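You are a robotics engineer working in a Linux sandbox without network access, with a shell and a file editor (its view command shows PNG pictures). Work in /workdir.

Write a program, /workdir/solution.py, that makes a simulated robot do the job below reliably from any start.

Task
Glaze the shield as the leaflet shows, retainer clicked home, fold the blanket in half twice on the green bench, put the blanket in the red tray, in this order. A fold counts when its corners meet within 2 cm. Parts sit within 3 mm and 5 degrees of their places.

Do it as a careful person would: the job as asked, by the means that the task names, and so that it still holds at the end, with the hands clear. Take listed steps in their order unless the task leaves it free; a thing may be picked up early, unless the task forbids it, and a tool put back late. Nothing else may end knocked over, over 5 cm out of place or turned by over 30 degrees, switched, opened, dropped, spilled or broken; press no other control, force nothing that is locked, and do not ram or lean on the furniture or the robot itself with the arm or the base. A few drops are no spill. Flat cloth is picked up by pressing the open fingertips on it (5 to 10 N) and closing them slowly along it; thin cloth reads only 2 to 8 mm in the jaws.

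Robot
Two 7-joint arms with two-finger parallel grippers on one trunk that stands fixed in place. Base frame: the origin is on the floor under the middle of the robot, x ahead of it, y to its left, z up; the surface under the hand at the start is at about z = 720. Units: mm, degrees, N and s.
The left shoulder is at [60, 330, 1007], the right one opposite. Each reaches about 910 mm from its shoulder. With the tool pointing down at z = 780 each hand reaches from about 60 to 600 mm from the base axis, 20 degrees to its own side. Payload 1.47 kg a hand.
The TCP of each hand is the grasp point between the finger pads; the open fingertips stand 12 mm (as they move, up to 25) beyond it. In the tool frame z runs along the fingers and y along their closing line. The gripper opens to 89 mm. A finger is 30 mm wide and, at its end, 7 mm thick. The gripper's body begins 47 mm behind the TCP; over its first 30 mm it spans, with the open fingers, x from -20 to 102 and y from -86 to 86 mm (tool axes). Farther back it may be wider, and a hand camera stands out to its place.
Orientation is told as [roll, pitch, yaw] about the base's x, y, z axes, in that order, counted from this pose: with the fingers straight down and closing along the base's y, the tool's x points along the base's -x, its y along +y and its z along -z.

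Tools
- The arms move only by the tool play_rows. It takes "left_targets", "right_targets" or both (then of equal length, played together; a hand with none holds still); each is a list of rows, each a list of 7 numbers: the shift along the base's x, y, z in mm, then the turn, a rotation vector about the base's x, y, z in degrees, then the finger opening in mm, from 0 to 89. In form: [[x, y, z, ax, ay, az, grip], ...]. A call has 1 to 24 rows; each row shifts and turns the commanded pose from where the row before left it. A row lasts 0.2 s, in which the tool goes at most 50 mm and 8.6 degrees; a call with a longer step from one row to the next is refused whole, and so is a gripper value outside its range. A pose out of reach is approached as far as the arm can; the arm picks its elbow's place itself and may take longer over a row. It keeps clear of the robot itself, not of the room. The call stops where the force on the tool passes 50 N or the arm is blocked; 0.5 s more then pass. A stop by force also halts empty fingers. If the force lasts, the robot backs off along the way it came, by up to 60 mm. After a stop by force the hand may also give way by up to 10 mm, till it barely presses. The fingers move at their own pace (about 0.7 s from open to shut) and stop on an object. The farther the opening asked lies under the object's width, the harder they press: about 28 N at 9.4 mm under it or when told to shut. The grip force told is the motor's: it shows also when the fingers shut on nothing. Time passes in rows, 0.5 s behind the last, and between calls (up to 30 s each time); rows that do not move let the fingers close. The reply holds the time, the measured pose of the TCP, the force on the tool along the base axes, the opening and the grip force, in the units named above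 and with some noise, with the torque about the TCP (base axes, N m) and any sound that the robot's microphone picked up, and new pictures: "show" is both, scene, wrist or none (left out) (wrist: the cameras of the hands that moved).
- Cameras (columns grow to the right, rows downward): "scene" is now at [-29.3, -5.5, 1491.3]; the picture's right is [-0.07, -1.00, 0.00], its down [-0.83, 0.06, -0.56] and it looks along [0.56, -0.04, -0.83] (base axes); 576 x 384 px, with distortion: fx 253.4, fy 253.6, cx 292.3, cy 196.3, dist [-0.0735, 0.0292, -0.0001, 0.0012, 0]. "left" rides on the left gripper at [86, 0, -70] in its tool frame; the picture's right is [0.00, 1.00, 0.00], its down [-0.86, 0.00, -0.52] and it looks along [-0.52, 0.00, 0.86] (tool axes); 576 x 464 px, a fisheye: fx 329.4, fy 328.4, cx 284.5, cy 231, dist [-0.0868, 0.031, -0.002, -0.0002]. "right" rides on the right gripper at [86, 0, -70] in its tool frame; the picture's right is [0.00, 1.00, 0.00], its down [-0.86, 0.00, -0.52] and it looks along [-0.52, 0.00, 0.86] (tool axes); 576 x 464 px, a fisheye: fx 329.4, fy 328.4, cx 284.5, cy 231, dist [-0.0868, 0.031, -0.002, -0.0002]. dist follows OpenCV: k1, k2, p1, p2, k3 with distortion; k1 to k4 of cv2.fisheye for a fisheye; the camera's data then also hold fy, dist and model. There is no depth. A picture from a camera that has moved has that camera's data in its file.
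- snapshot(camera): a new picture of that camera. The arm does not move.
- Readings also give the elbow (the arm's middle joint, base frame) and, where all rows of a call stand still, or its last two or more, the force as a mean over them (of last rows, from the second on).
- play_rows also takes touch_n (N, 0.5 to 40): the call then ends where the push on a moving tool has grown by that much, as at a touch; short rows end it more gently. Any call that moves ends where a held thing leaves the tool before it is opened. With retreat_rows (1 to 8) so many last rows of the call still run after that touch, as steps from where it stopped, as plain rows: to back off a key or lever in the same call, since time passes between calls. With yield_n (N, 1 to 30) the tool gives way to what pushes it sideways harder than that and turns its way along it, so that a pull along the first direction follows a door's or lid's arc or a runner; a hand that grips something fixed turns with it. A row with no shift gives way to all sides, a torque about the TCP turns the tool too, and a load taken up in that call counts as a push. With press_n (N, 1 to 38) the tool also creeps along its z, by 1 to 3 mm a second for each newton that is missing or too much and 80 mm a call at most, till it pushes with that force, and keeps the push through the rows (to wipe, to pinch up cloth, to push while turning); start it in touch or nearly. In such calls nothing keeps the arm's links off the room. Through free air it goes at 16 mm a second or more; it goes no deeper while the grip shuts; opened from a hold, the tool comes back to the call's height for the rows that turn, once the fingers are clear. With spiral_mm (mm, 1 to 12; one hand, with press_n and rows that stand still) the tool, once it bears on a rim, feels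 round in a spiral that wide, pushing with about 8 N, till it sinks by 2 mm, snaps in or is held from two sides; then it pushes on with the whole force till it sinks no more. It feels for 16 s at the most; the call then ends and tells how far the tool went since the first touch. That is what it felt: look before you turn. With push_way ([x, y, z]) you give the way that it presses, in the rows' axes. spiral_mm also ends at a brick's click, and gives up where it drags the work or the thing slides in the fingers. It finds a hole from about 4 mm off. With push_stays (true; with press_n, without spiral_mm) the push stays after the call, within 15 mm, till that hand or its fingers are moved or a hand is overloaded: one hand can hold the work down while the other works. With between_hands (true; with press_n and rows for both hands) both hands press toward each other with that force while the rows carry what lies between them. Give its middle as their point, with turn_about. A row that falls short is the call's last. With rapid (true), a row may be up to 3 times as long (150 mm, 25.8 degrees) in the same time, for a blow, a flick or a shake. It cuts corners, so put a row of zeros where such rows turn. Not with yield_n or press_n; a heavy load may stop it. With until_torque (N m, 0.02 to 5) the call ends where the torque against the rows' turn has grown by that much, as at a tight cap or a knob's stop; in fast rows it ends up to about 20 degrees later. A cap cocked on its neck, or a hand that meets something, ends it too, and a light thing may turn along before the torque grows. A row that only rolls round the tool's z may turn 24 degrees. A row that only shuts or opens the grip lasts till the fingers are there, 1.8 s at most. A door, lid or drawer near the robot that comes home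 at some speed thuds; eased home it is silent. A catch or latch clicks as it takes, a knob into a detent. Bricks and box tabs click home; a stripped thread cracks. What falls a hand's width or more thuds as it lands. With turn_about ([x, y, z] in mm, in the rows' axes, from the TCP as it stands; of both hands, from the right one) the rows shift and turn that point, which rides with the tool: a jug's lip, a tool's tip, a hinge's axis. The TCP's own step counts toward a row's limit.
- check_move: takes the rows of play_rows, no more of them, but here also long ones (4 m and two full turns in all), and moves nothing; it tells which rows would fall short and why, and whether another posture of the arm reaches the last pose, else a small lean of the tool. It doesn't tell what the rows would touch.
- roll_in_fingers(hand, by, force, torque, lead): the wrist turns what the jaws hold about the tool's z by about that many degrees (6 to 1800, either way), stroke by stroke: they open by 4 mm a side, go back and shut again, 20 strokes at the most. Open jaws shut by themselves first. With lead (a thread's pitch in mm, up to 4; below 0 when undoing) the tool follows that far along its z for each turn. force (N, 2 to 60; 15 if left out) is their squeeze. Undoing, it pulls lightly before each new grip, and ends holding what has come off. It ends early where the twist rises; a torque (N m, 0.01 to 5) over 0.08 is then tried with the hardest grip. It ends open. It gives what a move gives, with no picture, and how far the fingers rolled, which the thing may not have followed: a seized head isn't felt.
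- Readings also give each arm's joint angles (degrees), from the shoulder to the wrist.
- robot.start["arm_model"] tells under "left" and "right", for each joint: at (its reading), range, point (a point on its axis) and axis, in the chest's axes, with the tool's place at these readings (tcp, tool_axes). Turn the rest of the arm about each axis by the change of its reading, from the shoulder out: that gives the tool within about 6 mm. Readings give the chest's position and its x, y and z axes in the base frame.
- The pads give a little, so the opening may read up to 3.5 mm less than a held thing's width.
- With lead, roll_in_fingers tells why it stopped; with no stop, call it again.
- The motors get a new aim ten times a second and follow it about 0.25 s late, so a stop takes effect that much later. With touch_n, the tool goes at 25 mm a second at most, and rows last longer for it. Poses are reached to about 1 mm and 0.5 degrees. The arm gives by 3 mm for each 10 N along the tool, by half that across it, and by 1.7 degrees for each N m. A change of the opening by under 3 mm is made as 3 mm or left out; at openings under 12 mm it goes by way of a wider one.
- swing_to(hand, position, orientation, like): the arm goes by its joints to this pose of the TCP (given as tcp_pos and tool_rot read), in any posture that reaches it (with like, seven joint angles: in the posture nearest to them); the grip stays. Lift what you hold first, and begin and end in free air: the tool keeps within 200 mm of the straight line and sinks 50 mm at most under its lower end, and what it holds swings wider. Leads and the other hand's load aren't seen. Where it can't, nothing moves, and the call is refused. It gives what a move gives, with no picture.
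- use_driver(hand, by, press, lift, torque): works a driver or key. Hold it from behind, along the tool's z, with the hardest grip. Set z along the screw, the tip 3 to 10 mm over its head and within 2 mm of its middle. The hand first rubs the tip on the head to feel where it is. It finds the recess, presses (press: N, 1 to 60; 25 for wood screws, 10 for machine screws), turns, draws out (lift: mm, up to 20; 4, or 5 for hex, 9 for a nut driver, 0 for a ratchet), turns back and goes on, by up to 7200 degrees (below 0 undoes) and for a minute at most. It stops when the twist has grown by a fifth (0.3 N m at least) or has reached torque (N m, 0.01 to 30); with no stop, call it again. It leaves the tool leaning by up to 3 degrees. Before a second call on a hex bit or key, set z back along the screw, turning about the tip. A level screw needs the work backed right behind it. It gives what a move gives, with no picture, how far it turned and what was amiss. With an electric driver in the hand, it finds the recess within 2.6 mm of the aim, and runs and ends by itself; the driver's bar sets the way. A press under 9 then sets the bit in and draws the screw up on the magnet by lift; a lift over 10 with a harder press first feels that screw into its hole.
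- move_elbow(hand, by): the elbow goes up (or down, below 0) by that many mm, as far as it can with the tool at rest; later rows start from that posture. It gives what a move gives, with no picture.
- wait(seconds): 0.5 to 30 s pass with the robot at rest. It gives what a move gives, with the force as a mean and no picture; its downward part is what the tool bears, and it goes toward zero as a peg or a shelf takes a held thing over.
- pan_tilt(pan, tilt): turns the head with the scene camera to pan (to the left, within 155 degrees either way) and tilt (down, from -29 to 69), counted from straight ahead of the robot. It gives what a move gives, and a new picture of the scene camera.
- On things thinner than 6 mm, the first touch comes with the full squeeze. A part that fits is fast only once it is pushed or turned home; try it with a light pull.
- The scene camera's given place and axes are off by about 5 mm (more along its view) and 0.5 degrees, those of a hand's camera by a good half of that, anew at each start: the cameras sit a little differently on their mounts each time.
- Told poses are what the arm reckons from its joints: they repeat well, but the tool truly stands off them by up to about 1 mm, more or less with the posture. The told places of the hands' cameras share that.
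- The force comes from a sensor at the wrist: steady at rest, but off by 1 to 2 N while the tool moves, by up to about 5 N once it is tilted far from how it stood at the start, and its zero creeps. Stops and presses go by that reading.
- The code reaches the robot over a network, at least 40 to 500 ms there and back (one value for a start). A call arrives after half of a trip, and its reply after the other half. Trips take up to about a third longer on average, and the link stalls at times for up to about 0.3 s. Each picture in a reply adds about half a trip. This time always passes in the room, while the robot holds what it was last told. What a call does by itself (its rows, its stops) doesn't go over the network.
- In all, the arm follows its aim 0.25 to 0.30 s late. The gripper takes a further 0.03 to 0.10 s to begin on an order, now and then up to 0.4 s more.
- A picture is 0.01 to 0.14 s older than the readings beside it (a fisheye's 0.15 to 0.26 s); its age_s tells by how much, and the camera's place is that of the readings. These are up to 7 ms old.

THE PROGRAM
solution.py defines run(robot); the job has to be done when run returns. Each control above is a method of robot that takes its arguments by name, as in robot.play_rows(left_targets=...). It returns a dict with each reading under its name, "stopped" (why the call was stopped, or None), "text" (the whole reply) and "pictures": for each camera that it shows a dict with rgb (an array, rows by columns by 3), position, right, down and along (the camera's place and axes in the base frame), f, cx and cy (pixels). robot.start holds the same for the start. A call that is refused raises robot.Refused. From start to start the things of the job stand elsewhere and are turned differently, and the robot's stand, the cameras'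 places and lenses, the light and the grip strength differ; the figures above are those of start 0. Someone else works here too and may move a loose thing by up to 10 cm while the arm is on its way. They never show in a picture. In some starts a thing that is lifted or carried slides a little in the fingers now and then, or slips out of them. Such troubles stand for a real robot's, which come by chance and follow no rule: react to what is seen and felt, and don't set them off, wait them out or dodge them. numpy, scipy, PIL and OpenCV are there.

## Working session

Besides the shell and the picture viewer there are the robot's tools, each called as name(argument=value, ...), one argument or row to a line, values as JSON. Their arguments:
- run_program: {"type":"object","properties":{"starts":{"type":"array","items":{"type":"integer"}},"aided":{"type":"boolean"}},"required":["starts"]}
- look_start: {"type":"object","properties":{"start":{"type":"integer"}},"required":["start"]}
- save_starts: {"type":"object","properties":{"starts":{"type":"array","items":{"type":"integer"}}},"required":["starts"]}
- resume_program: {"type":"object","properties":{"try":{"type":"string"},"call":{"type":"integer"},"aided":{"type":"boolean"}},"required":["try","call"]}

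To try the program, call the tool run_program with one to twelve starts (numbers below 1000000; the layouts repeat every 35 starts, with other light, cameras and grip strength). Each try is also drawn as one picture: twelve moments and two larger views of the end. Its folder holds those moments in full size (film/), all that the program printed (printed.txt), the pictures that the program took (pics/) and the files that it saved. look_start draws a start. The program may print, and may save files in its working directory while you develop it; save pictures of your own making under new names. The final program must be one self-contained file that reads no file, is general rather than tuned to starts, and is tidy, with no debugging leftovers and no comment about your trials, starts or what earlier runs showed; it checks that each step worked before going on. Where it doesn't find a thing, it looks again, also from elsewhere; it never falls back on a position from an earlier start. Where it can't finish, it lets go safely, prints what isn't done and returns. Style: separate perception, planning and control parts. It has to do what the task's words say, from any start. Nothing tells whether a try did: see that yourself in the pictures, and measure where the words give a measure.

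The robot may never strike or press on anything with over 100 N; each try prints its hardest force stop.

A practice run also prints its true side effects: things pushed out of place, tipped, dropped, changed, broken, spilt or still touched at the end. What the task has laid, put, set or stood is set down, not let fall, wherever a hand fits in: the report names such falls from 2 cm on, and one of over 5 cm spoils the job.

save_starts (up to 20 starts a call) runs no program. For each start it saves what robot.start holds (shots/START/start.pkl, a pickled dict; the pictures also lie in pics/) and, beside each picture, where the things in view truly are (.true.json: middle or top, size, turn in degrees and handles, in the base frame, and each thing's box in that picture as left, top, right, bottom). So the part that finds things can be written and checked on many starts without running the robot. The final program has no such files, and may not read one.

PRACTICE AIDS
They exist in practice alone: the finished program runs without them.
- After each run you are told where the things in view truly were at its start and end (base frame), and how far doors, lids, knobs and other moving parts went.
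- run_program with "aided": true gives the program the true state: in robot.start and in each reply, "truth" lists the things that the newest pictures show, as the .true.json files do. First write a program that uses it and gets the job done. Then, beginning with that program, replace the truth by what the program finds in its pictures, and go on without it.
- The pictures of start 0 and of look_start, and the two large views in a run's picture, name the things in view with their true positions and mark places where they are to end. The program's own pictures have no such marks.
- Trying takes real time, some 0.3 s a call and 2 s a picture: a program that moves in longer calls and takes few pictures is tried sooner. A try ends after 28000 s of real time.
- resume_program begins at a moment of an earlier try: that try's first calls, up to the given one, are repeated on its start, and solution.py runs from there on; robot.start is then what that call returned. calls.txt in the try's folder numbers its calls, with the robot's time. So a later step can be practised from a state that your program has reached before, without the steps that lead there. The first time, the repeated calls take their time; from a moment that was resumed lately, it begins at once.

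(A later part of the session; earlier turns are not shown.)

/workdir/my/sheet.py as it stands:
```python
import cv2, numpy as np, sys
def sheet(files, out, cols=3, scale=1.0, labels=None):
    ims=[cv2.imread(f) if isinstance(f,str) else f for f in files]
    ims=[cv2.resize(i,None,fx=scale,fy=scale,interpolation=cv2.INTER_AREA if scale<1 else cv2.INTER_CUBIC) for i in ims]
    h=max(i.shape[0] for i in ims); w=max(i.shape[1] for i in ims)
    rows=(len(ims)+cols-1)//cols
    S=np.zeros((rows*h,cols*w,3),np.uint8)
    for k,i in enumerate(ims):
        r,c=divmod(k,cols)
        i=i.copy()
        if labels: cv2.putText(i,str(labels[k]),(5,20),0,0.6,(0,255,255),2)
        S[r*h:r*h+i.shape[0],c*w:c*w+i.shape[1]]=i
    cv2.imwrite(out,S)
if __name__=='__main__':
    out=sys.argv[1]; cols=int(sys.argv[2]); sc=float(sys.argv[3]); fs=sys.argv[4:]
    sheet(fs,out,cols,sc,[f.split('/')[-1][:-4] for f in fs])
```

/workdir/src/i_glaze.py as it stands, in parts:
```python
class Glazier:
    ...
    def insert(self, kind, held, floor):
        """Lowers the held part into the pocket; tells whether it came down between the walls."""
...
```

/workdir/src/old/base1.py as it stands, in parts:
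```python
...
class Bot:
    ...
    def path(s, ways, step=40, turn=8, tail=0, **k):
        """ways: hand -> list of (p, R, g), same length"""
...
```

run_program(
  starts=[1,2,3,4,6,8,9,10,100,101,102,103],
  aided=true,
)

```text
start 1: the program ran to its end; ended at 333 s after 128 calls; force stops 0; side effects: spatter blanket is still touched; picture: runs/011_start1/film.png
truly, at the start (base frame, mm): cover lens middle [433.0, 214.0, 733.0], turned 7.0 degrees; cover lens middle [437.0, 389.0, 733.0], turned -3.0 degrees; filter lens middle [435.0, 305.0, 733.0], turned 0.0 degrees; lens retainer middle [488.0, 111.0, 726.0], turned -4.0 degrees; blanket middle [554.0, -92.0, 741.0], its own corners [[569.0, -10.0, 721.0], [670.0, -113.0, 721.0], [469.0, -205.0, 721.0], [435.0, -8.0, 722.0]], 27% lying open; green bench top [695.0, -20.0, 720.0], turned -90.0 degrees; blanket tray top [610.0, -410.0, 724.0], turned -90.0 degrees; hand shield middle [706.0, 315.0, 744.0], turned -90.0 degrees
truly, at the end (base frame, mm): cover lens middle [433.0, 214.0, 733.0], turned 7.0 degrees; cover lens middle [437.0, 389.0, 733.0], turned -3.0 degrees; filter lens middle [435.0, 305.0, 733.0], turned 0.0 degrees; lens retainer middle [426.0, 506.0, 726.0], turned 0.0 degrees; blanket middle [529.0, -29.0, 743.0], its own corners [[523.0, -149.0, 869.0], [499.0, 61.0, 722.0], [423.0, 172.0, 727.0], [415.0, -207.0, 721.0]], 51% lying open; green bench top [695.0, -20.0, 720.0], turned -90.0 degrees; blanket tray top [610.0, -410.0, 724.0], turned -90.0 degrees; red tray middle [610.0, -410.0, 737.0], turned -90.0 degrees; hand shield middle [706.0, 315.0, 744.0], turned -90.0 degrees; leaflet middle [891.0, -392.0, 853.0], turned -91.0 degrees

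start 2: the program ran to its end; ended at 286 s after 131 calls; force stops 0; side effects: spatter blanket is still touched; picture: runs/011_start2/film.png
truly, at the start (base frame, mm): cover lens middle [441.0, 328.0, 733.0], turned 0.0 degrees; cover lens middle [437.0, 484.0, 733.0], turned -4.0 degrees; filter lens middle [443.0, 403.0, 733.0], turned 4.0 degrees; lens retainer middle [491.0, 211.0, 726.0], turned 3.0 degrees; blanket middle [612.0, -17.0, 739.0], its own corners [[651.0, 53.0, 721.0], [747.0, -46.0, 721.0], [519.0, -109.0, 721.0], [543.0, 121.0, 722.0]], 33% lying open; green bench top [695.0, 80.0, 720.0], turned -90.0 degrees; blanket tray top [610.0, -310.0, 724.0], turned -90.0 degrees; hand shield middle [706.0, 415.0, 744.0], turned -90.0 degrees
truly, at the end (base frame, mm): cover lens middle [441.0, 328.0, 733.0], turned 0.0 degrees; cover lens middle [437.0, 484.0, 733.0], turned -4.0 degrees; filter lens middle [443.0, 403.0, 733.0], turned 4.0 degrees; lens retainer middle [427.0, 607.0, 726.0], turned 0.0 degrees; blanket middle [465.0, 11.0, 938.0], its own corners [[439.0, -156.0, 767.0], [457.0, -85.0, 1053.0], [463.0, 199.0, 1106.0], [476.0, 168.0, 737.0]], 11% lying open; green bench top [695.0, 80.0, 720.0], turned -90.0 degrees; blanket tray top [610.0, -310.0, 724.0], turned -90.0 degrees

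start 3: the program ran to its end; ended at 231 s after 97 calls; force stops 0; side effects: hs retainer is still touched; spatter blanket is still touched; picture: runs/011_start3/film.png
truly, at the start (base frame, mm): cover lens middle [397.0, 322.0, 733.0], turned 0.0 degrees; cover lens middle [378.0, 491.0, 733.0], turned -3.0 degrees; filter lens middle [385.0, 405.0, 733.0], turned 0.0 degrees; lens retainer middle [469.0, 208.0, 726.0], turned -16.0 degrees; blanket middle [582.0, -11.0, 739.0], its own corners [[601.0, 52.0, 721.0], [700.0, -44.0, 724.0], [485.0, -77.0, 721.0], [461.0, 114.0, 721.0]], 32% lying open; green bench top [645.0, 80.0, 720.0], turned -90.0 degrees; blanket tray top [560.0, -310.0, 724.0], turned -90.0 degrees; hand shield middle [656.0, 415.0, 744.0], turned -90.0 degrees; red tray middle [560.0, -310.0, 737.0], turned -90.0 degrees
truly, at the end (base frame, mm): cover lens middle [397.0, 322.0, 733.0], turned 0.0 degrees; cover lens middle [378.0, 491.0, 733.0], turned -3.0 degrees; filter lens middle [385.0, 405.0, 733.0], turned 0.0 degrees; lens retainer middle [682.0, -149.0, 760.0], turned 89.0 degrees; blanket middle [651.0, 60.0, 731.0], its own corners [[657.0, -163.0, 801.0], [524.0, 88.0, 726.0], [694.0, 265.0, 721.0], [516.0, 1.0, 730.0]], 39% lying open; green bench top [645.0, 80.0, 720.0], turned -90.0 degrees; blanket tray top [563.0, -310.0, 724.0], turned -91.0 degrees; leaflet middle [852.0, -173.0, 853.0], turned -85.0 degrees; red tray middle [563.0, -310.0, 737.0], turned -91.0 degrees; hand shield middle [656.0, 415.0, 744.0], turned -90.0 degrees

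start 4: the program ran to its end; ended at 290 s after 130 calls; force stops 0; side effects: spatter blanket is still touched; picture: runs/011_start4/film.png
truly, at the start (base frame, mm): cover lens middle [387.0, 315.0, 733.0], turned 0.0 degrees; cover lens middle [385.0, 490.0, 733.0], turned 0.0 degrees; filter lens middle [380.0, 410.0, 733.0], turned 6.0 degrees; lens retainer middle [453.0, 227.0, 726.0], turned -166.0 degrees; blanket middle [548.0, -16.0, 741.0], its own corners [[566.0, 42.0, 721.0], [659.0, -49.0, 726.0], [458.0, -101.0, 721.0], [420.0, 114.0, 722.0]], 33% lying open; green bench top [645.0, 80.0, 720.0], turned -90.0 degrees; blanket tray top [560.0, -310.0, 724.0], turned -90.0 degrees; red tray middle [560.0, -310.0, 737.0], turned -90.0 degrees; hand shield middle [656.0, 415.0, 744.0], turned -90.0 degrees
truly, at the end (base frame, mm): cover lens middle [387.0, 315.0, 733.0], turned 0.0 degrees; cover lens middle [385.0, 490.0, 733.0], turned 0.0 degrees; filter lens middle [380.0, 410.0, 733.0], turned 6.0 degrees; lens retainer middle [376.0, 605.0, 726.0], turned -180.0 degrees; blanket middle [540.0, 56.0, 724.0], its own corners [[339.0, 232.0, 726.0], [401.0, -133.0, 740.0], [641.0, -89.0, 742.0], [654.0, 227.0, 742.0]], 83% lying open; green bench top [645.0, 80.0, 720.0], turned -90.0 degrees; blanket tray top [560.0, -310.0, 724.0], turned -90.0 degrees; hand shield middle [656.0, 415.0, 744.0], turned -90.0 degrees; red tray middle [560.0, -310.0, 737.0], turned -90.0 degrees; leaflet middle [878.0, -260.0, 853.0], turned -92.0 degrees

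start 6: the program ran to its end; ended at 370 s after 160 calls; force stops 1, the hardest at 50 N; side effects: none; picture: runs/011_start6/film.png
truly, at the start (base frame, mm): cover lens middle [385.0, 270.0, 733.0], turned 0.0 degrees; cover lens middle [376.0, 446.0, 733.0], turned 9.0 degrees; filter lens middle [389.0, 351.0, 733.0], turned 7.0 degrees; lens retainer middle [341.0, -7.0, 726.0], turned 102.0 degrees; blanket middle [607.0, -4.0, 742.0], its own corners [[641.0, 69.0, 721.0], [724.0, -49.0, 721.0], [550.0, -108.0, 721.0], [536.0, 102.0, 721.0]], 24% lying open; blanket tray top [560.0, -360.0, 724.0], turned -90.0 degrees; hand shield middle [656.0, 365.0, 744.0], turned -90.0 degrees; red tray middle [560.0, -360.0, 737.0], turned -90.0 degrees
truly, at the end (base frame, mm): cover lens middle [385.0, 270.0, 733.0], turned 0.0 degrees; cover lens middle [376.0, 446.0, 733.0], turned 9.0 degrees; filter lens middle [389.0, 351.0, 733.0], turned 7.0 degrees; lens retainer middle [377.0, 556.0, 726.0], turned 180.0 degrees; blanket middle [411.0, 23.0, 726.0], its own corners [[313.0, 128.0, 722.0], [331.0, 137.0, 721.0], [357.0, -182.0, 730.0], [339.0, 91.0, 727.0]], 32% lying open; green bench top [645.0, 30.0, 720.0], turned -90.0 degrees; blanket tray top [560.0, -360.0, 724.0], turned -90.0 degrees; red tray middle [560.0, -360.0, 737.0], turned -90.0 degrees

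start 8: the program ran to its end; ended at 276 s after 122 calls; force stops 0; side effects: spatter blanket is still touched; picture: runs/011_start8/film.png
truly, at the start (base frame, mm): cover lens middle [485.0, 270.0, 733.0], turned 0.0 degrees; cover lens middle [488.0, 443.0, 733.0], turned 0.0 degrees; filter lens middle [488.0, 348.0, 733.0], turned 3.0 degrees; lens retainer middle [495.0, 165.0, 726.0], turned 4.0 degrees; blanket middle [649.0, -25.0, 738.0], its own corners [[675.0, 23.0, 721.0], [769.0, -68.0, 725.0], [571.0, -74.0, 721.0], [516.0, 112.0, 721.0]], 34% lying open; green bench top [745.0, 30.0, 720.0], turned -90.0 degrees; blanket tray top [660.0, -360.0, 724.0], turned -90.0 degrees; hand shield middle [756.0, 365.0, 744.0], turned -90.0 degrees
truly, at the end (base frame, mm): cover lens middle [485.0, 270.0, 733.0], turned 0.0 degrees; filter lens middle [488.0, 348.0, 733.0], turned 3.0 degrees; blanket middle [732.0, -1.0, 726.0], its own corners [[522.0, 60.0, 722.0], [705.0, -176.0, 723.0], [650.0, -107.0, 732.0], [740.0, 161.0, 756.0]], 53% lying open; green bench top [745.0, 30.0, 720.0], turned -90.0 degrees; blanket tray top [661.0, -361.0, 724.0], turned -90.0 degrees; hand shield middle [756.0, 365.0, 744.0], turned -90.0 degrees; leaflet middle [951.0, -266.0, 853.0], turned -96.0 degrees; red tray middle [661.0, -361.0, 737.0], turned -90.0 degrees

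start 9: the program ran to its end; ended at 336 s after 127 calls; force stops 0; side effects: spatter blanket is still touched; picture: runs/011_start9/film.png
truly, at the start (base frame, mm): cover lens middle [477.0, 271.0, 733.0], turned -3.0 degrees; cover lens middle [477.0, 445.0, 733.0], turned 0.0 degrees; filter lens middle [483.0, 358.0, 733.0], turned 3.0 degrees; lens retainer middle [496.0, 159.0, 726.0], turned -8.0 degrees; blanket middle [637.0, -27.0, 740.0], its own corners [[658.0, 48.0, 721.0], [754.0, -53.0, 721.0], [529.0, -105.0, 721.0], [545.0, 89.0, 722.0]], 29% lying open; green bench top [745.0, 30.0, 720.0], turned -90.0 degrees; blanket tray top [660.0, -360.0, 724.0], turned -90.0 degrees; hand shield middle [756.0, 365.0, 744.0], turned -90.0 degrees; red tray middle [660.0, -360.0, 737.0], turned -90.0 degrees
truly, at the end (base frame, mm): cover lens middle [477.0, 271.0, 733.0], turned -3.0 degrees; cover lens middle [477.0, 445.0, 733.0], turned 0.0 degrees; filter lens middle [483.0, 358.0, 733.0], turned 3.0 degrees; lens retainer middle [542.0, 554.0, 726.0], turned -2.0 degrees; blanket middle [753.0, 12.0, 731.0], its own corners [[570.0, 108.0, 721.0], [759.0, -148.0, 734.0], [790.0, -94.0, 721.0], [755.0, 221.0, 741.0]], 45% lying open; green bench top [745.0, 30.0, 720.0], turned -90.0 degrees; hand shield middle [756.0, 365.0, 744.0], turned -90.0 degrees; red tray middle [660.0, -360.0, 737.0], turned -90.0 degrees; leaflet middle [940.0, -350.0, 853.0], turned -91.0 degrees

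start 10: the program ran to its end; ended at 260 s after 111 calls; force stops 0; side effects: spatter blanket is still touched; picture: runs/011_start10/film.png
truly, at the start (base frame, mm): cover lens middle [378.0, 319.0, 733.0], turned -13.0 degrees; cover lens middle [380.0, 490.0, 733.0], turned 14.0 degrees; filter lens middle [392.0, 407.0, 733.0], turned 4.0 degrees; lens retainer middle [427.0, 229.0, 726.0], turned -1.0 degrees; blanket middle [518.0, -18.0, 742.0], its own corners [[548.0, 44.0, 721.0], [640.0, -63.0, 721.0], [426.0, -76.0, 721.0], [472.0, 95.0, 721.0]], 25% lying open; green bench top [645.0, 80.0, 720.0], turned -90.0 degrees; blanket tray top [560.0, -310.0, 724.0], turned -90.0 degrees; hand shield middle [656.0, 415.0, 744.0], turned -90.0 degrees; red tray middle [560.0, -310.0, 737.0], turned -90.0 degrees
truly, at the end (base frame, mm): cover lens middle [378.0, 319.0, 733.0], turned -13.0 degrees; cover lens middle [380.0, 490.0, 733.0], turned 14.0 degrees; filter lens middle [392.0, 407.0, 733.0], turned 4.0 degrees; lens retainer middle [377.0, 605.0, 726.0], turned 0.0 degrees; blanket middle [620.0, 67.0, 729.0], its own corners [[578.0, 192.0, 725.0], [647.0, -110.0, 746.0], [423.0, -53.0, 722.0], [591.0, 191.0, 721.0]], 50% lying open; green bench top [645.0, 80.0, 720.0], turned -90.0 degrees; blanket tray top [560.0, -310.0, 724.0], turned -90.0 degrees; red tray middle [560.0, -310.0, 737.0], turned -90.0 degrees; hand shield middle [656.0, 415.0, 744.0], turned -90.0 degrees; leaflet middle [853.0, -288.0, 853.0], turned -91.0 degrees

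start 100: the program ran to its end; ended at 792 s after 401 calls; force stops 1, the hardest at 52 N; side effects: none; picture: runs/011_start100/film.png
truly, at the start (base frame, mm): cover lens middle [477.0, 372.0, 733.0], turned -8.0 degrees; cover lens middle [475.0, 545.0, 733.0], turned -8.0 degrees; filter lens middle [488.0, 457.0, 733.0], turned 2.0 degrees; lens retainer middle [610.0, 255.0, 726.0], turned -18.0 degrees; blanket middle [681.0, 56.0, 743.0], its own corners [[725.0, 141.0, 721.0], [799.0, 22.0, 727.0], [599.0, -29.0, 721.0], [586.0, 132.0, 721.0]], 23% lying open; green bench top [745.0, 130.0, 720.0], turned -90.0 degrees; blanket tray top [660.0, -260.0, 724.0], turned -90.0 degrees; red tray middle [660.0, -260.0, 737.0], turned -90.0 degrees; hand shield middle [756.0, 465.0, 744.0], turned -90.0 degrees
truly, at the end (base frame, mm): cover lens middle [490.0, 213.0, 721.0], turned 16.0 degrees; cover lens middle [475.0, 545.0, 733.0], turned -8.0 degrees; filter lens middle [488.0, 457.0, 733.0], turned 2.0 degrees; lens retainer middle [476.0, 655.0, 726.0], turned 0.0 degrees; blanket middle [681.0, 56.0, 743.0], its own corners [[725.0, 141.0, 721.0], [799.0, 22.0, 727.0], [599.0, -29.0, 721.0], [586.0, 132.0, 721.0]], 23% lying open; green bench top [745.0, 130.0, 720.0], turned -90.0 degrees; blanket tray top [660.0, -260.0, 724.0], turned -90.0 degrees; hand shield middle [756.0, 465.0, 744.0], turned -90.0 degrees

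start 101: the program ran to its end; ended at 882 s after 453 calls; force stops 2, the hardest at 50 N; side effects: none; picture: runs/011_start101/film.png
truly, at the start (base frame, mm): cover lens middle [445.0, 365.0, 733.0], turned 1.0 degrees; cover lens middle [435.0, 540.0, 733.0], turned 0.0 degrees; filter lens middle [439.0, 454.0, 733.0], turned -10.0 degrees; lens retainer middle [522.0, 269.0, 726.0], turned 92.0 degrees; blanket middle [574.0, 51.0, 739.0], its own corners [[589.0, 113.0, 721.0], [695.0, 24.0, 723.0], [476.0, -26.0, 721.0], [426.0, 134.0, 722.0]], 30% lying open; green bench top [695.0, 130.0, 720.0], turned -90.0 degrees; blanket tray top [610.0, -260.0, 724.0], turned -90.0 degrees
truly, at the end (base frame, mm): cover lens middle [445.0, 365.0, 733.0], turned 1.0 degrees; filter lens middle [431.0, 223.0, 721.0], turned 20.0 degrees; blanket middle [574.0, 51.0, 739.0], its own corners [[589.0, 113.0, 721.0], [695.0, 24.0, 723.0], [476.0, -26.0, 721.0], [426.0, 134.0, 722.0]], 30% lying open; green bench top [695.0, 130.0, 720.0], turned -90.0 degrees; blanket tray top [610.0, -260.0, 724.0], turned -90.0 degrees; hand shield middle [706.0, 465.0, 744.0], turned -90.0 degrees

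start 102: the program ran to its end; ended at 736 s after 387 calls; force stops 0; side effects: hs cover1 on the floor; hs cover0 is still touched; picture: runs/011_start102/film.png
truly, at the start (base frame, mm): cover lens middle [387.0, 218.0, 733.0], turned 3.0 degrees; cover lens middle [385.0, 390.0, 733.0], turned 0.0 degrees; filter lens middle [390.0, 301.0, 733.0], turned -6.0 degrees; lens retainer middle [327.0, 73.0, 726.0], turned 88.0 degrees; blanket middle [618.0, -26.0, 743.0], its own corners [[667.0, 26.0, 721.0], [731.0, -82.0, 733.0], [505.0, -90.0, 721.0], [546.0, 92.0, 725.0]], 23% lying open; green bench top [645.0, -20.0, 720.0], turned -90.0 degrees; blanket tray top [560.0, -410.0, 724.0], turned -90.0 degrees; hand shield middle [656.0, 315.0, 744.0], turned -90.0 degrees
truly, at the end (base frame, mm): cover lens middle [370.0, 346.0, 759.0], turned 3.0 degrees; filter lens middle [394.0, 345.0, 724.0], turned -1.0 degrees; lens retainer middle [327.0, 73.0, 726.0], turned 88.0 degrees; blanket middle [618.0, -26.0, 743.0], its own corners [[667.0, 26.0, 721.0], [731.0, -82.0, 733.0], [505.0, -90.0, 721.0], [546.0, 92.0, 725.0]], 23% lying open; green bench top [645.0, -20.0, 720.0], turned -90.0 degrees; blanket tray top [560.0, -410.0, 724.0], turned -90.0 degrees; hand shield middle [656.0, 315.0, 744.0], turned -90.0 degrees; red tray middle [560.0, -410.0, 737.0], turned -90.0 degrees

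start 103: the program ran to its end; ended at 731 s after 386 calls; force stops 0; side effects: none; picture: runs/011_start103/film.png
truly, at the start (base frame, mm): cover lens middle [488.0, 364.0, 733.0], turned 2.0 degrees; cover lens middle [481.0, 535.0, 733.0], turned 8.0 degrees; filter lens middle [489.0, 456.0, 733.0], turned 7.0 degrees; lens retainer middle [489.0, 259.0, 726.0], turned -162.0 degrees; blanket middle [715.0, 65.0, 742.0], its own corners [[725.0, 153.0, 721.0], [833.0, 63.0, 725.0], [626.0, -41.0, 721.0], [615.0, 133.0, 721.0]], 25% lying open; green bench top [745.0, 130.0, 720.0], turned -90.0 degrees; blanket tray top [660.0, -260.0, 724.0], turned -90.0 degrees; hand shield middle [756.0, 465.0, 744.0], turned -90.0 degrees
truly, at the end (base frame, mm): cover lens middle [484.0, 413.0, 727.0], turned 4.0 degrees; cover lens middle [481.0, 535.0, 733.0], turned 8.0 degrees; filter lens middle [512.0, 414.0, 724.0], turned -1.0 degrees; lens retainer middle [489.0, 259.0, 726.0], turned -162.0 degrees; blanket middle [715.0, 65.0, 742.0], its own corners [[725.0, 153.0, 721.0], [833.0, 63.0, 725.0], [626.0, -41.0, 721.0], [615.0, 133.0, 721.0]], 25% lying open; green bench top [745.0, 130.0, 720.0], turned -90.0 degrees; blanket tray top [660.0, -260.0, 724.0], turned -90.0 degrees; hand shield middle [756.0, 465.0, 744.0], turned -90.0 degrees
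```

```bash
cd /workdir; python3 - <<'EOF'
import glob,sys; sys.path.insert(0,'my')
from sheet import sheet
fs=[];lb=[]
for s in (1,2,3,4,6,8,9,10):
    f=sorted(glob.glob(f'runs/011_start{s}/o/*.png'))[1:]; print(s,len(f))
    fs+=f; lb+=[f'{s}:{x[-7:-4]}' for x in f]
sheet(fs,'my/a.png',6,0.62,lb)
EOF
cat > my/lg.sh <<'EOF'
#!/bin/bash
# lg.sh run starts...
r=$1; shift
for s in "$@"; do echo == $s; cut -c1-230 /workdir/runs/${r}_start$s/log.txt | grep -v "^  \|CRASH\|^S \|^layout\|^together None" | sed 's/np.float64//g; s/array//g; s/stopped in row//; s/the force on the tool changed by.*\[/[/; s/ 743.1\] \[0. 0.\]/]/; s/^\(stretched [0-9]*\).*/\1/; s/## survey call \([0-9]*\) t [0-9.]* w \([0-9]*\) \[\[.*\]\]/\n#\1 w\2/; s/^together *[0-9]* ([a-z ]*):/T/' | tr '\n' ';' | sed 's/;;/\n/g; s/;##/\n##/g'; echo; done
EOF
chmod +x my/lg.sh; my/lg.sh 011 1 2 3 4 6 8 9 10 | sed 's/pinch \(.\)[a-z]* \[[^]]*\]\( \[[^]]*\]\)\?/\1/g'
```

```text
1 5
2 6
3 4
4 8
6 9
8 6
9 6
10 6
== 1
;#12 w44 [144, 221, 199, 134, 219, 257] [251.7 248.4] 0.68;r 2.80;l 2.80;T [2.4, 2.4];stretched 411
#31 w465 [206, 315, 256, 318, 450, 113] [464.7 228.5] 0.54;l 2.40;T [2.4, 2.4];stretched 235
#42 w656 [299, 245, 240, 303, 411, 352] [348.1 346.2] 0.87;r 3.20;l 0.00;l 0.00;l 0.00;l 2.40;T [2.4, 2.8];stretched 432
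#85 w1245 [181, 243, 266, 208, 93, 336] [345.8 300.3] 0.52;l 2.00;T [2.0, 2.8];stretched 297
#96 w1458 [280, 290, 315, 158, 237, 438] [365.4 348.2] 0.75;r 2.40;T [2.0, 2.4];stretched 353
#108 w1615 [344, 283, 329, 313, 455, 443] [384.7 358. ] 0.92;r 2.00;l 2.40;T [2.4, 2.0];stretched 312
## hover call 125 t 327.80 w 1814 [[466, -190, 778], [480, 120, 759], [423, 173, 727], [415, -207, 721]] [310, 77, 380, 53, 365, 333] [485. 113. 788.] [ 485. -191.  789.];target left [394.1 140.6] [(([425.9, 175.5]), 98, 1)];target right [ 394.1 -219.4] [(([ 422.4, -212.1]), 117, 5)];<run_path>.Trouble: time

== 2
;#12 w44 [137, 236, 231, 127, 208, 263] [297.6 246.8] 0.72;l 2.40;r 2.90;T [2.4, 2.9];stretched 422
#31 w419 [175, 381, 250, 274, 223, 439] [438.4 312.4] 0.54;r 1.90;T [2.4, 1.9];stretched 297
#42 w621 [393, 339, 321, 270, 456, 478] [391.9 386.6] 0.80;l 2.40;T [2.4, 1.7];stretched 370
#53 w770 [305, 357, 312, 390, 503, 465] [422.  358.8] 0.90;r 44.90;r 44.90;r 44.90;r 3.10;T [2.4, 3.1];stretched 408
#79 w1055 [262, 326, 148, 370, 223, 446] [416.4 310.4] 0.63;r 1.20;r 0.00;r 1.90;T [2.4, 1.9];stretched 294
#105 w1404 [264, 303, 231, 303, 327, 446] [380.2 352.8] 0.76;l 2.90;T [2.9, 1.9];stretched 337
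#116 w1582 [257, 293, 299, 300, 441, 368] [382.5 353.8] 0.88;r 3.60;l 1.70;<run_path>.Trouble: time

== 3
;#12 w46 [137, 217, 192, 153, 173, 286] [277.6 243.3] 0.76;l 2.40;r 2.40;stretched 441
#30 w401 [315, 338, 305, 280, 34, 440] [348.7 337.3] 0.61;r 0.00;r 2.00;T [2.4, 1.6];stretched 316
#49 w716 [382, 276, 355, 299, 458, 475] [400.3 348.4] 0.95;l 2.40;T [2.4, 1.6];stretched 291
#60 w891 [296, 255, 283, 289, 409, 384] [362.9 359.2] 0.90;r 5.60;T [2.4, 7.2];stretched 284
#72 w1198 [264, 252, 389, 200, 391, 390] [399.5 321.6] 0.80;l 44.80;l 44.80;l 44.80;l 2.40;T [2.4, 6.0];stretched 423;<run_path>.Trouble: time

== 4
;#12 w47 [130, 207, 218, 162, 179, 289] [284.8 253.2] 0.75;l 2.50;r 2.50;T [2.5, 2.5];stretched 384
#30 w357 [311, 91, 305, 269, 233, 392] [402.2 342.7] 0.56;r 2.20;T [2.5, 2.2];stretched 303
#42 w603 [314, 396, 254, 289, 464, 414] [393.6 359.1] 0.87;l 2.50;T [2.5, 1.4];stretched 319
#53 w759 [287, 314, 361, 304, 469, 423] [404.7 368.5] 0.91;r 2.20;T [2.5, 1.4];stretched 304
#65 w902 [303, 321, 348, 388, 475, 485] [392.7 392.5] 0.87;l 2.50;T [2.5, 1.4];stretched 362
#77 w1044 [386, 299, 349, 299, 495, 450] [419.9 357.4] 0.90;r 2.20;T [2.5, 2.2];stretched 291
#89 w1217 [302, 391, 229, 238, 458, 311] [396.9 355.4] 0.83;l 2.50;T [2.5, 2.2];stretched 305
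#101 w1429 [294, 305, 286, 273, 434, 383] [371.5 361.8] 0.85;r 0.00;r 2.20;T [2.5, 2.2];stretched 293
#120 w1672 [298, 265, 313, 392, 441, 447] [398.6 371.5] 0.88;l 2.50;T [2.5, 2.2];stretched 350;<run_path>.Trouble: time

== 6
;#13 w51 [144, 183, 210, 110, 199, 241] [258.5 208.9] 0.72;r 1.90;l 3.20;T [3.2, 1.9];stretched 432
#32 w420 [318, 287, 314, 171, 473, 163] [525.9 258.3] 0.51;l 2.40;T [2.4, 1.9];stretched 319
#43 w610 [315, 324, 183, 325, 450, 351] [368.3 359.7] 0.71;r 45.10;r 45.10;r 45.10;r 2.40;T [2.4, 2.4];stretched 395
#70 w888 [300, 328, 87, 342, 255, 386] [380.9 351.7] 0.67;r 1.90;T [2.4, 1.9];stretched 318
#82 w1059 [297, 288, 156, 321, 286, 430] [369.4 369. ] 0.77;l 2.40;T [2.4, 1.6];stretched 310
#93 w1232 [332, 387, 295, 276, 462, 443] [393.7 373.2] 0.90;r 1.60;T [2.4, 1.6];stretched 302
#105 w1414 [392, 322, 321, 306, 464, 484] [398.4 364.9] 0.87;l 2.70;T [2.7, 1.6];stretched 308
#117 w1602 [313, 289, 358, 323, 484, 420] [388.5 384.2] 0.87;r 2.70;l 1.60;T [1.6, 2.7];stretched 307
## hover call 135 t 319.00 w 1785 [[403, 168, 787], [340, 149, 721], [367, -175, 723], [405, -127, 770]] [65, 325, 61, 295, 344, 283] [421. 163. 789.] [ 421. -136.  790.];target left [330.6 193.6] [(([438.5, 194.2]), 31, 9), (([335.6, 146. ]), 100, 1)];target right [ 330.6 -166.4] [(([ 367. , -201.8]), 89, 1), (([ 440.2, -196. ]), 95, 0)]
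## placed call 137 t 322.20 w 1806 [[347, 124, 723], [333, 145, 721], [363, -184, 723], [369, -169, 723]] [25, 330, 16, 293, 308, 316] [366. 124. 731.] [ 393. -176.  729.]
#141 w1827 [15, 328, 12, 307, 318, 317] [380.8 203.7] 0.94;r 44.80;FOLD2 (70, 16, 45, 7, 4) miss;r 6.80;FOLD2 (70, 32, 45, 7, 0) 6.80 [723. 788.] 152;goal2 [380.2 139.4] [384.2 109.6]
## placed call 156 t 360.80 w 1941 [[315, 129, 721], [333, 137, 721], [358, -181, 730], [340, 89, 726]] [19, 318, 270, 47, 312, 48] [385. 353. 927.] [383. 111. 734.]
#160 w1961 [20, 320, 273, 45, 313, 46] [342.5 214.2] 0.69;
== 8
;#13 w49 [130, 198, 193, 182, 142, 310] [288.  265.1] 0.72;l 2.40;r 2.40;T [2.4, 2.4];stretched 388
#31 w400 [301, 164, 293, 271, 154, 296] [347.9 323.3] 0.63;r 0.00;r 1.90;T [2.4, 1.9];stretched 290
#49 w679 [323, 165, 383, 283, 288, 512] [388.5 342.2] 0.83;l 2.40;T [2.4, 1.9];stretched 301
#60 w836 [282, 303, 394, 299, 458, 440] [397.4 361.1] 0.88;r 45.10;r 45.10;r 45.10;r 2.40;stretched 438
#86 w1091 [267, 295, 376, 170, 283, 437] [397.6 370.2] 0.68;r 1.70;T [2.4, 1.2];stretched 304
#98 w1304 [255, 285, 307, 149, 304, 379] [364.5 354.8] 0.81;l 2.40;T [2.4, 1.2];stretched 314
#109 w1496 [385, 376, 260, 282, 495, 400] [395.6 395.6] 0.84;r 2.40;T [2.4, 2.4];stretched 377;<run_path>.Trouble: time

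== 9
;#13 w47 [139, 230, 194, 120, 200, 252] [263.8 247. ] 0.72;l 2.40;r 2.40;T [2.4, 2.4];stretched 401
#31 w409 [329, 215, 322, 261, 131, 392] [393.1 283.5] 0.59;r 1.60;T [2.4, 1.6];stretched 318
#42 w616 [323, 396, 264, 302, 471, 432] [396.8 365.1] 0.88;l 2.40;T [2.4, 1.6];stretched 322
#53 w791 [296, 318, 386, 369, 495, 466] [398.8 396.8] 0.87;r 44.80;r 44.80;r 44.80;r 2.40;stretched 440
#79 w1109 [338, 307, 277, 135, 142, 407] [395.9 342.7] 0.54;r 1.60;T [2.4, 1.6];stretched 322
#91 w1336 [273, 284, 318, 238, 359, 423] [360.4 353.5] 0.86;l 2.40;T [2.4, 1.6];stretched 314
#102 w1535 [383, 377, 350, 314, 543, 458] [404.2 404. ] 0.90;r 44.80;r 44.80;r 44.80;r 2.00;T [2.4, 2.0];stretched 426;<run_path>.Trouble: time

== 10
;#12 w46 [141, 214, 177, 91, 171, 230] [253.6 216. ] 0.71;l 2.80;r 3.10;T [2.8, 2.8];stretched 406
#30 w469 [130, 236, 260, 372, 134, 410] [415.7 212.2] 0.58;r 2.10;T [2.8, 1.8];stretched 381
#41 w690 [236, 142, 206, 335, 144, 275] [337.9 296.9] 0.51;l 4.50;T [4.5, 1.8];stretched 314
#52 w851 [299, 310, 393, 285, 470, 437] [399.6 365.4] 0.89;r 44.80;r 44.80;r 44.80;r 2.40;stretched 440
#78 w1129 [259, 337, 122, 250, 130, 411] [432.5 228.7] 0.64;r 2.10;T [4.5, 2.1];stretched 344
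#90 w1360 [222, 342, 300, 201, 326, 397] [373.9 315.3] 0.78;l 2.40;T [2.4, 2.1];stretched 418
#101 w1553 [233, 320, 320, 63, 377, 183] [394.7 357.9] 0.62;r 2.10;T [2.4, 2.1];stretched 372;<run_path>.Trouble: time
```

View /workdir/my/a.png

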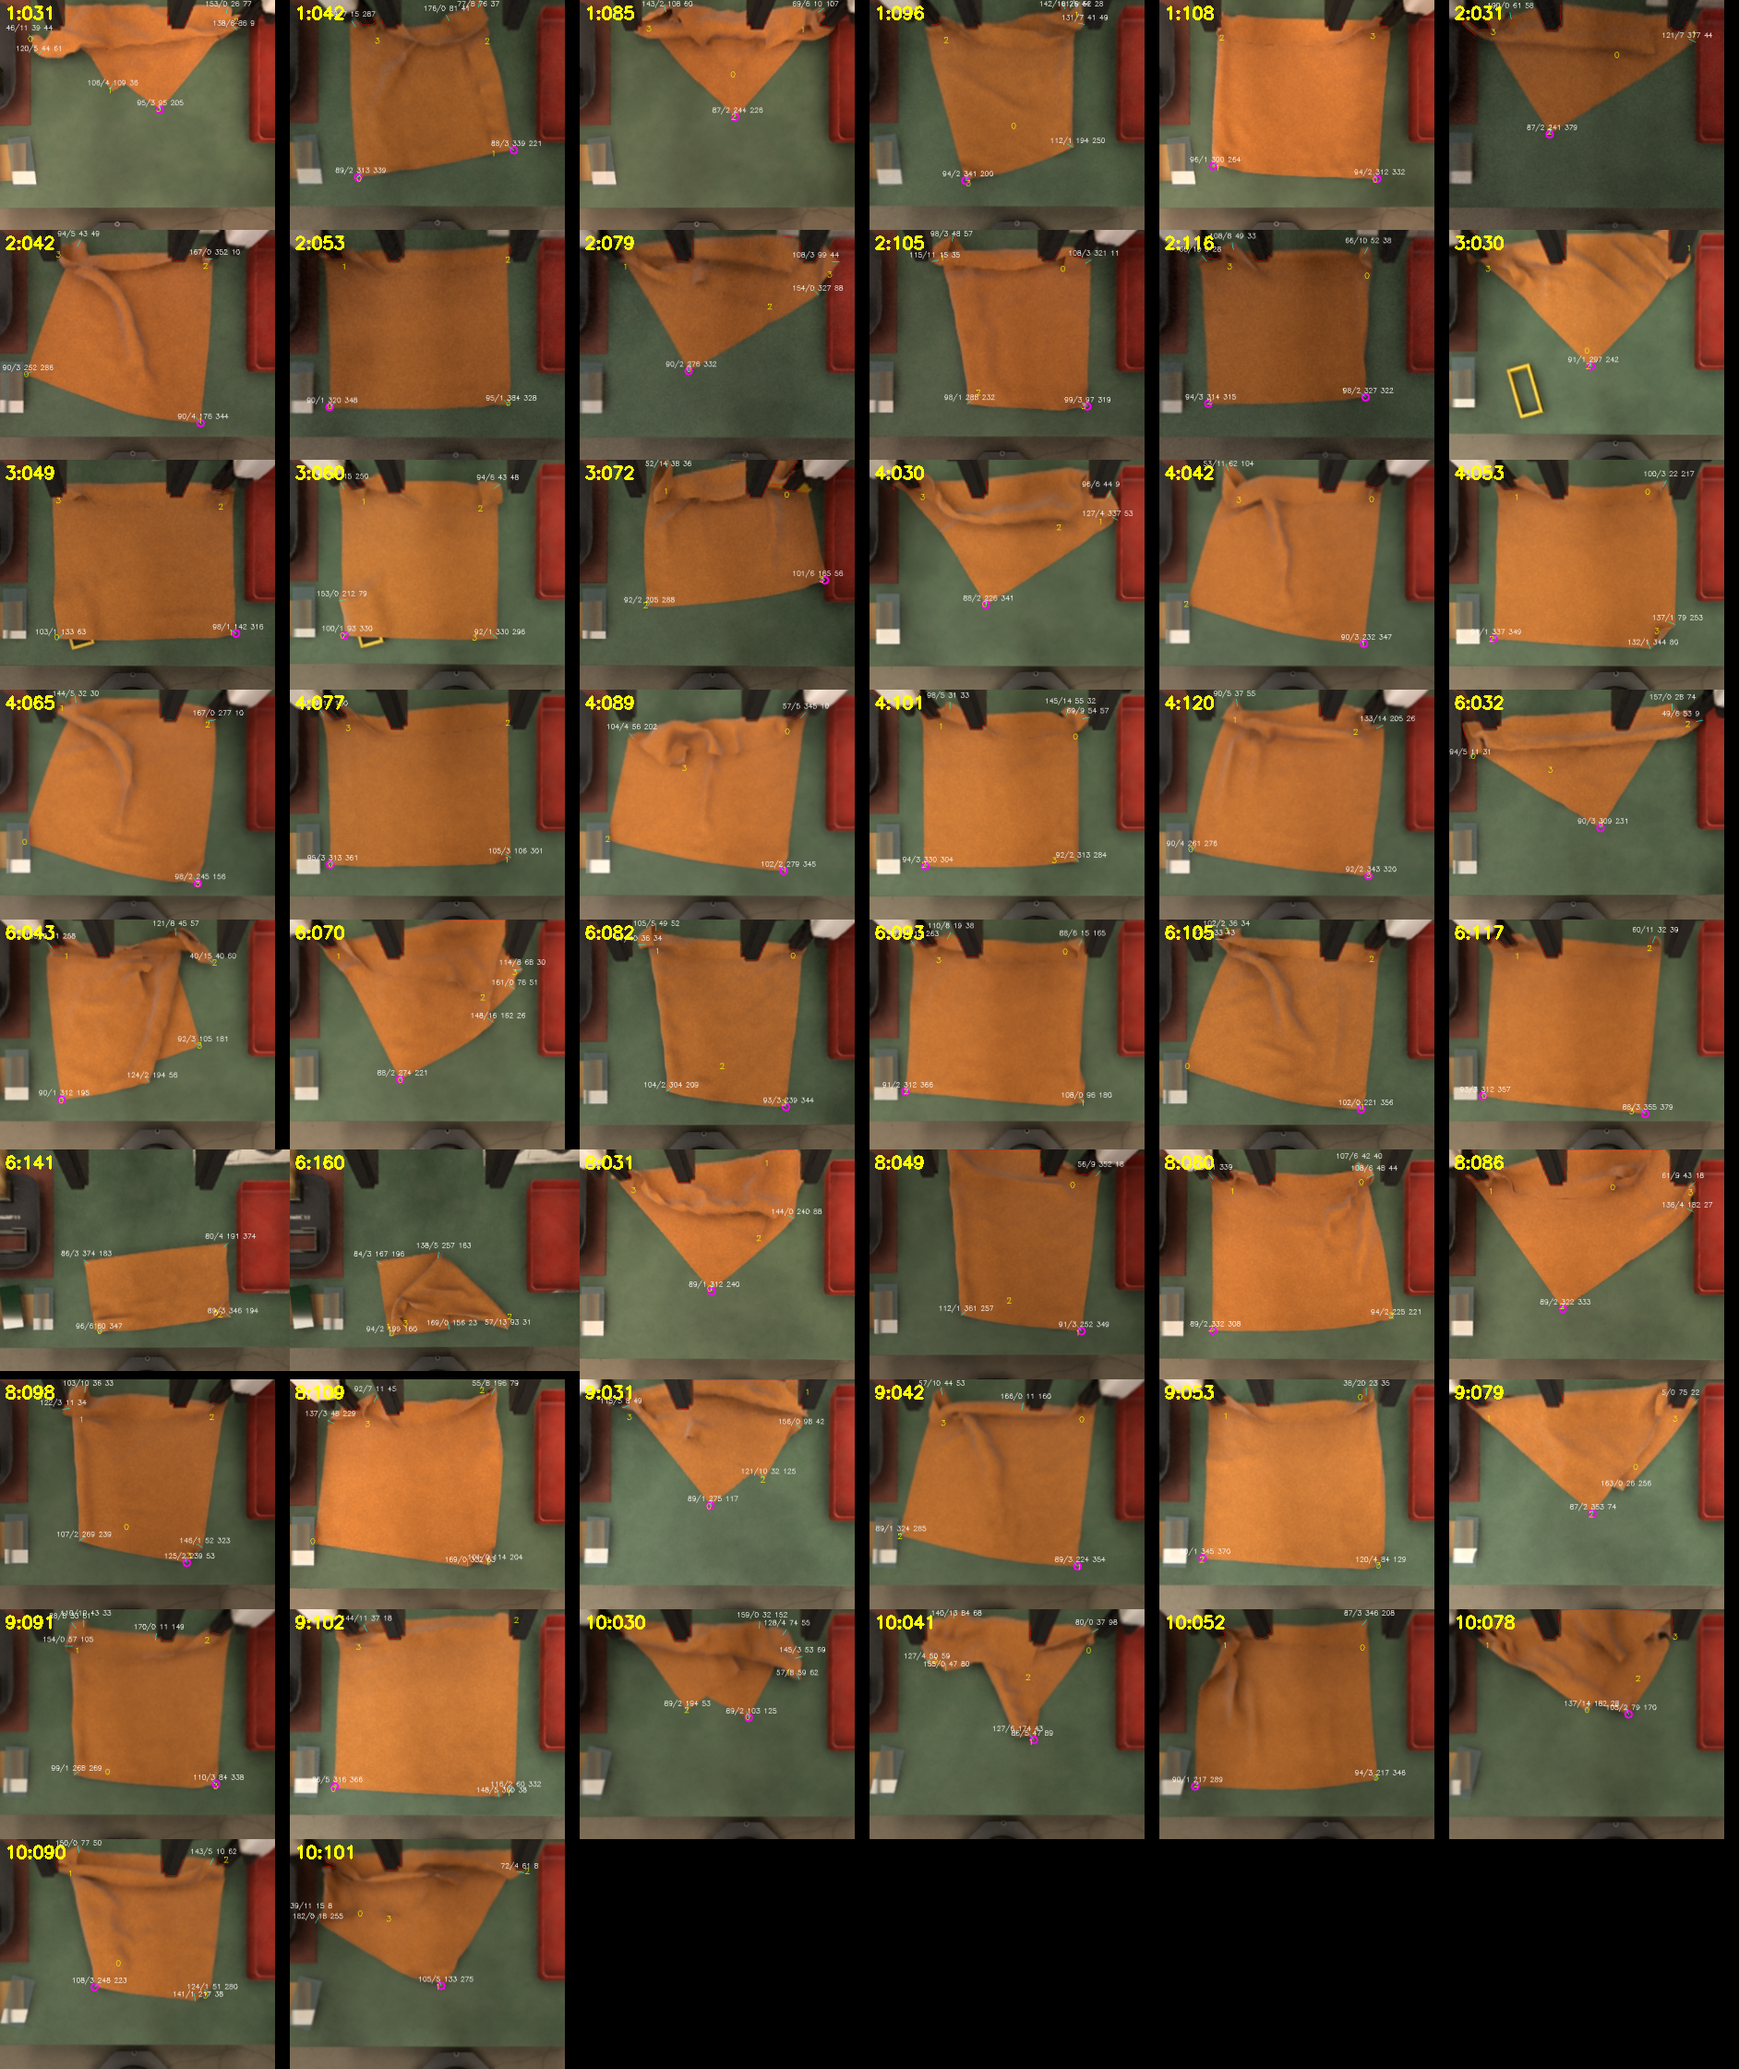

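```bash
cd /workdir; ls; ls src my; wc -l src/*.py; cat mk.sh
```

```text
mk.sh
my
pics
runs
shots
solution.py
src
start0
my:
a.png
b.png
cam.py
gv.py
ikchk.py
kin.py
lg.sh
mock.py
o.png
s0.png
s1.png
s2.png
segtest.py
sheet.py
starts.txt
t1.py
t2.py
t2b.py
t3.py
t4.py
vt.py

src:
a_head.py
b_cam.py
c_ctl.py
d_outline.py
dev.py
e_parts.py
f_reach.py
g_clplan.py
g_glplan.py
h_hands.py
i_glaze.py
j_fold.py
old
x_10.py
x_11.py
x_a.py
x_gl.py
  112 src/a_head.py
  102 src/b_cam.py
  122 src/c_ctl.py
  153 src/d_outline.py
   46 src/dev.py
  169 src/e_parts.py
   51 src/f_reach.py
   86 src/g_clplan.py
   79 src/g_glplan.py
  123 src/h_hands.py
  276 src/i_glaze.py
  276 src/j_fold.py
   23 src/x_10.py
   89 src/x_11.py
   41 src/x_a.py
   10 src/x_gl.py
 1758 total
#!/bin/bash
# mk.sh experiment : builds a development solution
cd /workdir/src; cat a_head.py b_cam.py e_parts.py d_outline.py f_reach.py g_glplan.py g_clplan.py h_hands.py i_glaze.py j_fold.py dev.py x_a.py $1.py > ../solution.py
cd ..; python3 -c "import ast;ast.parse(open('solution.py').read())"
```

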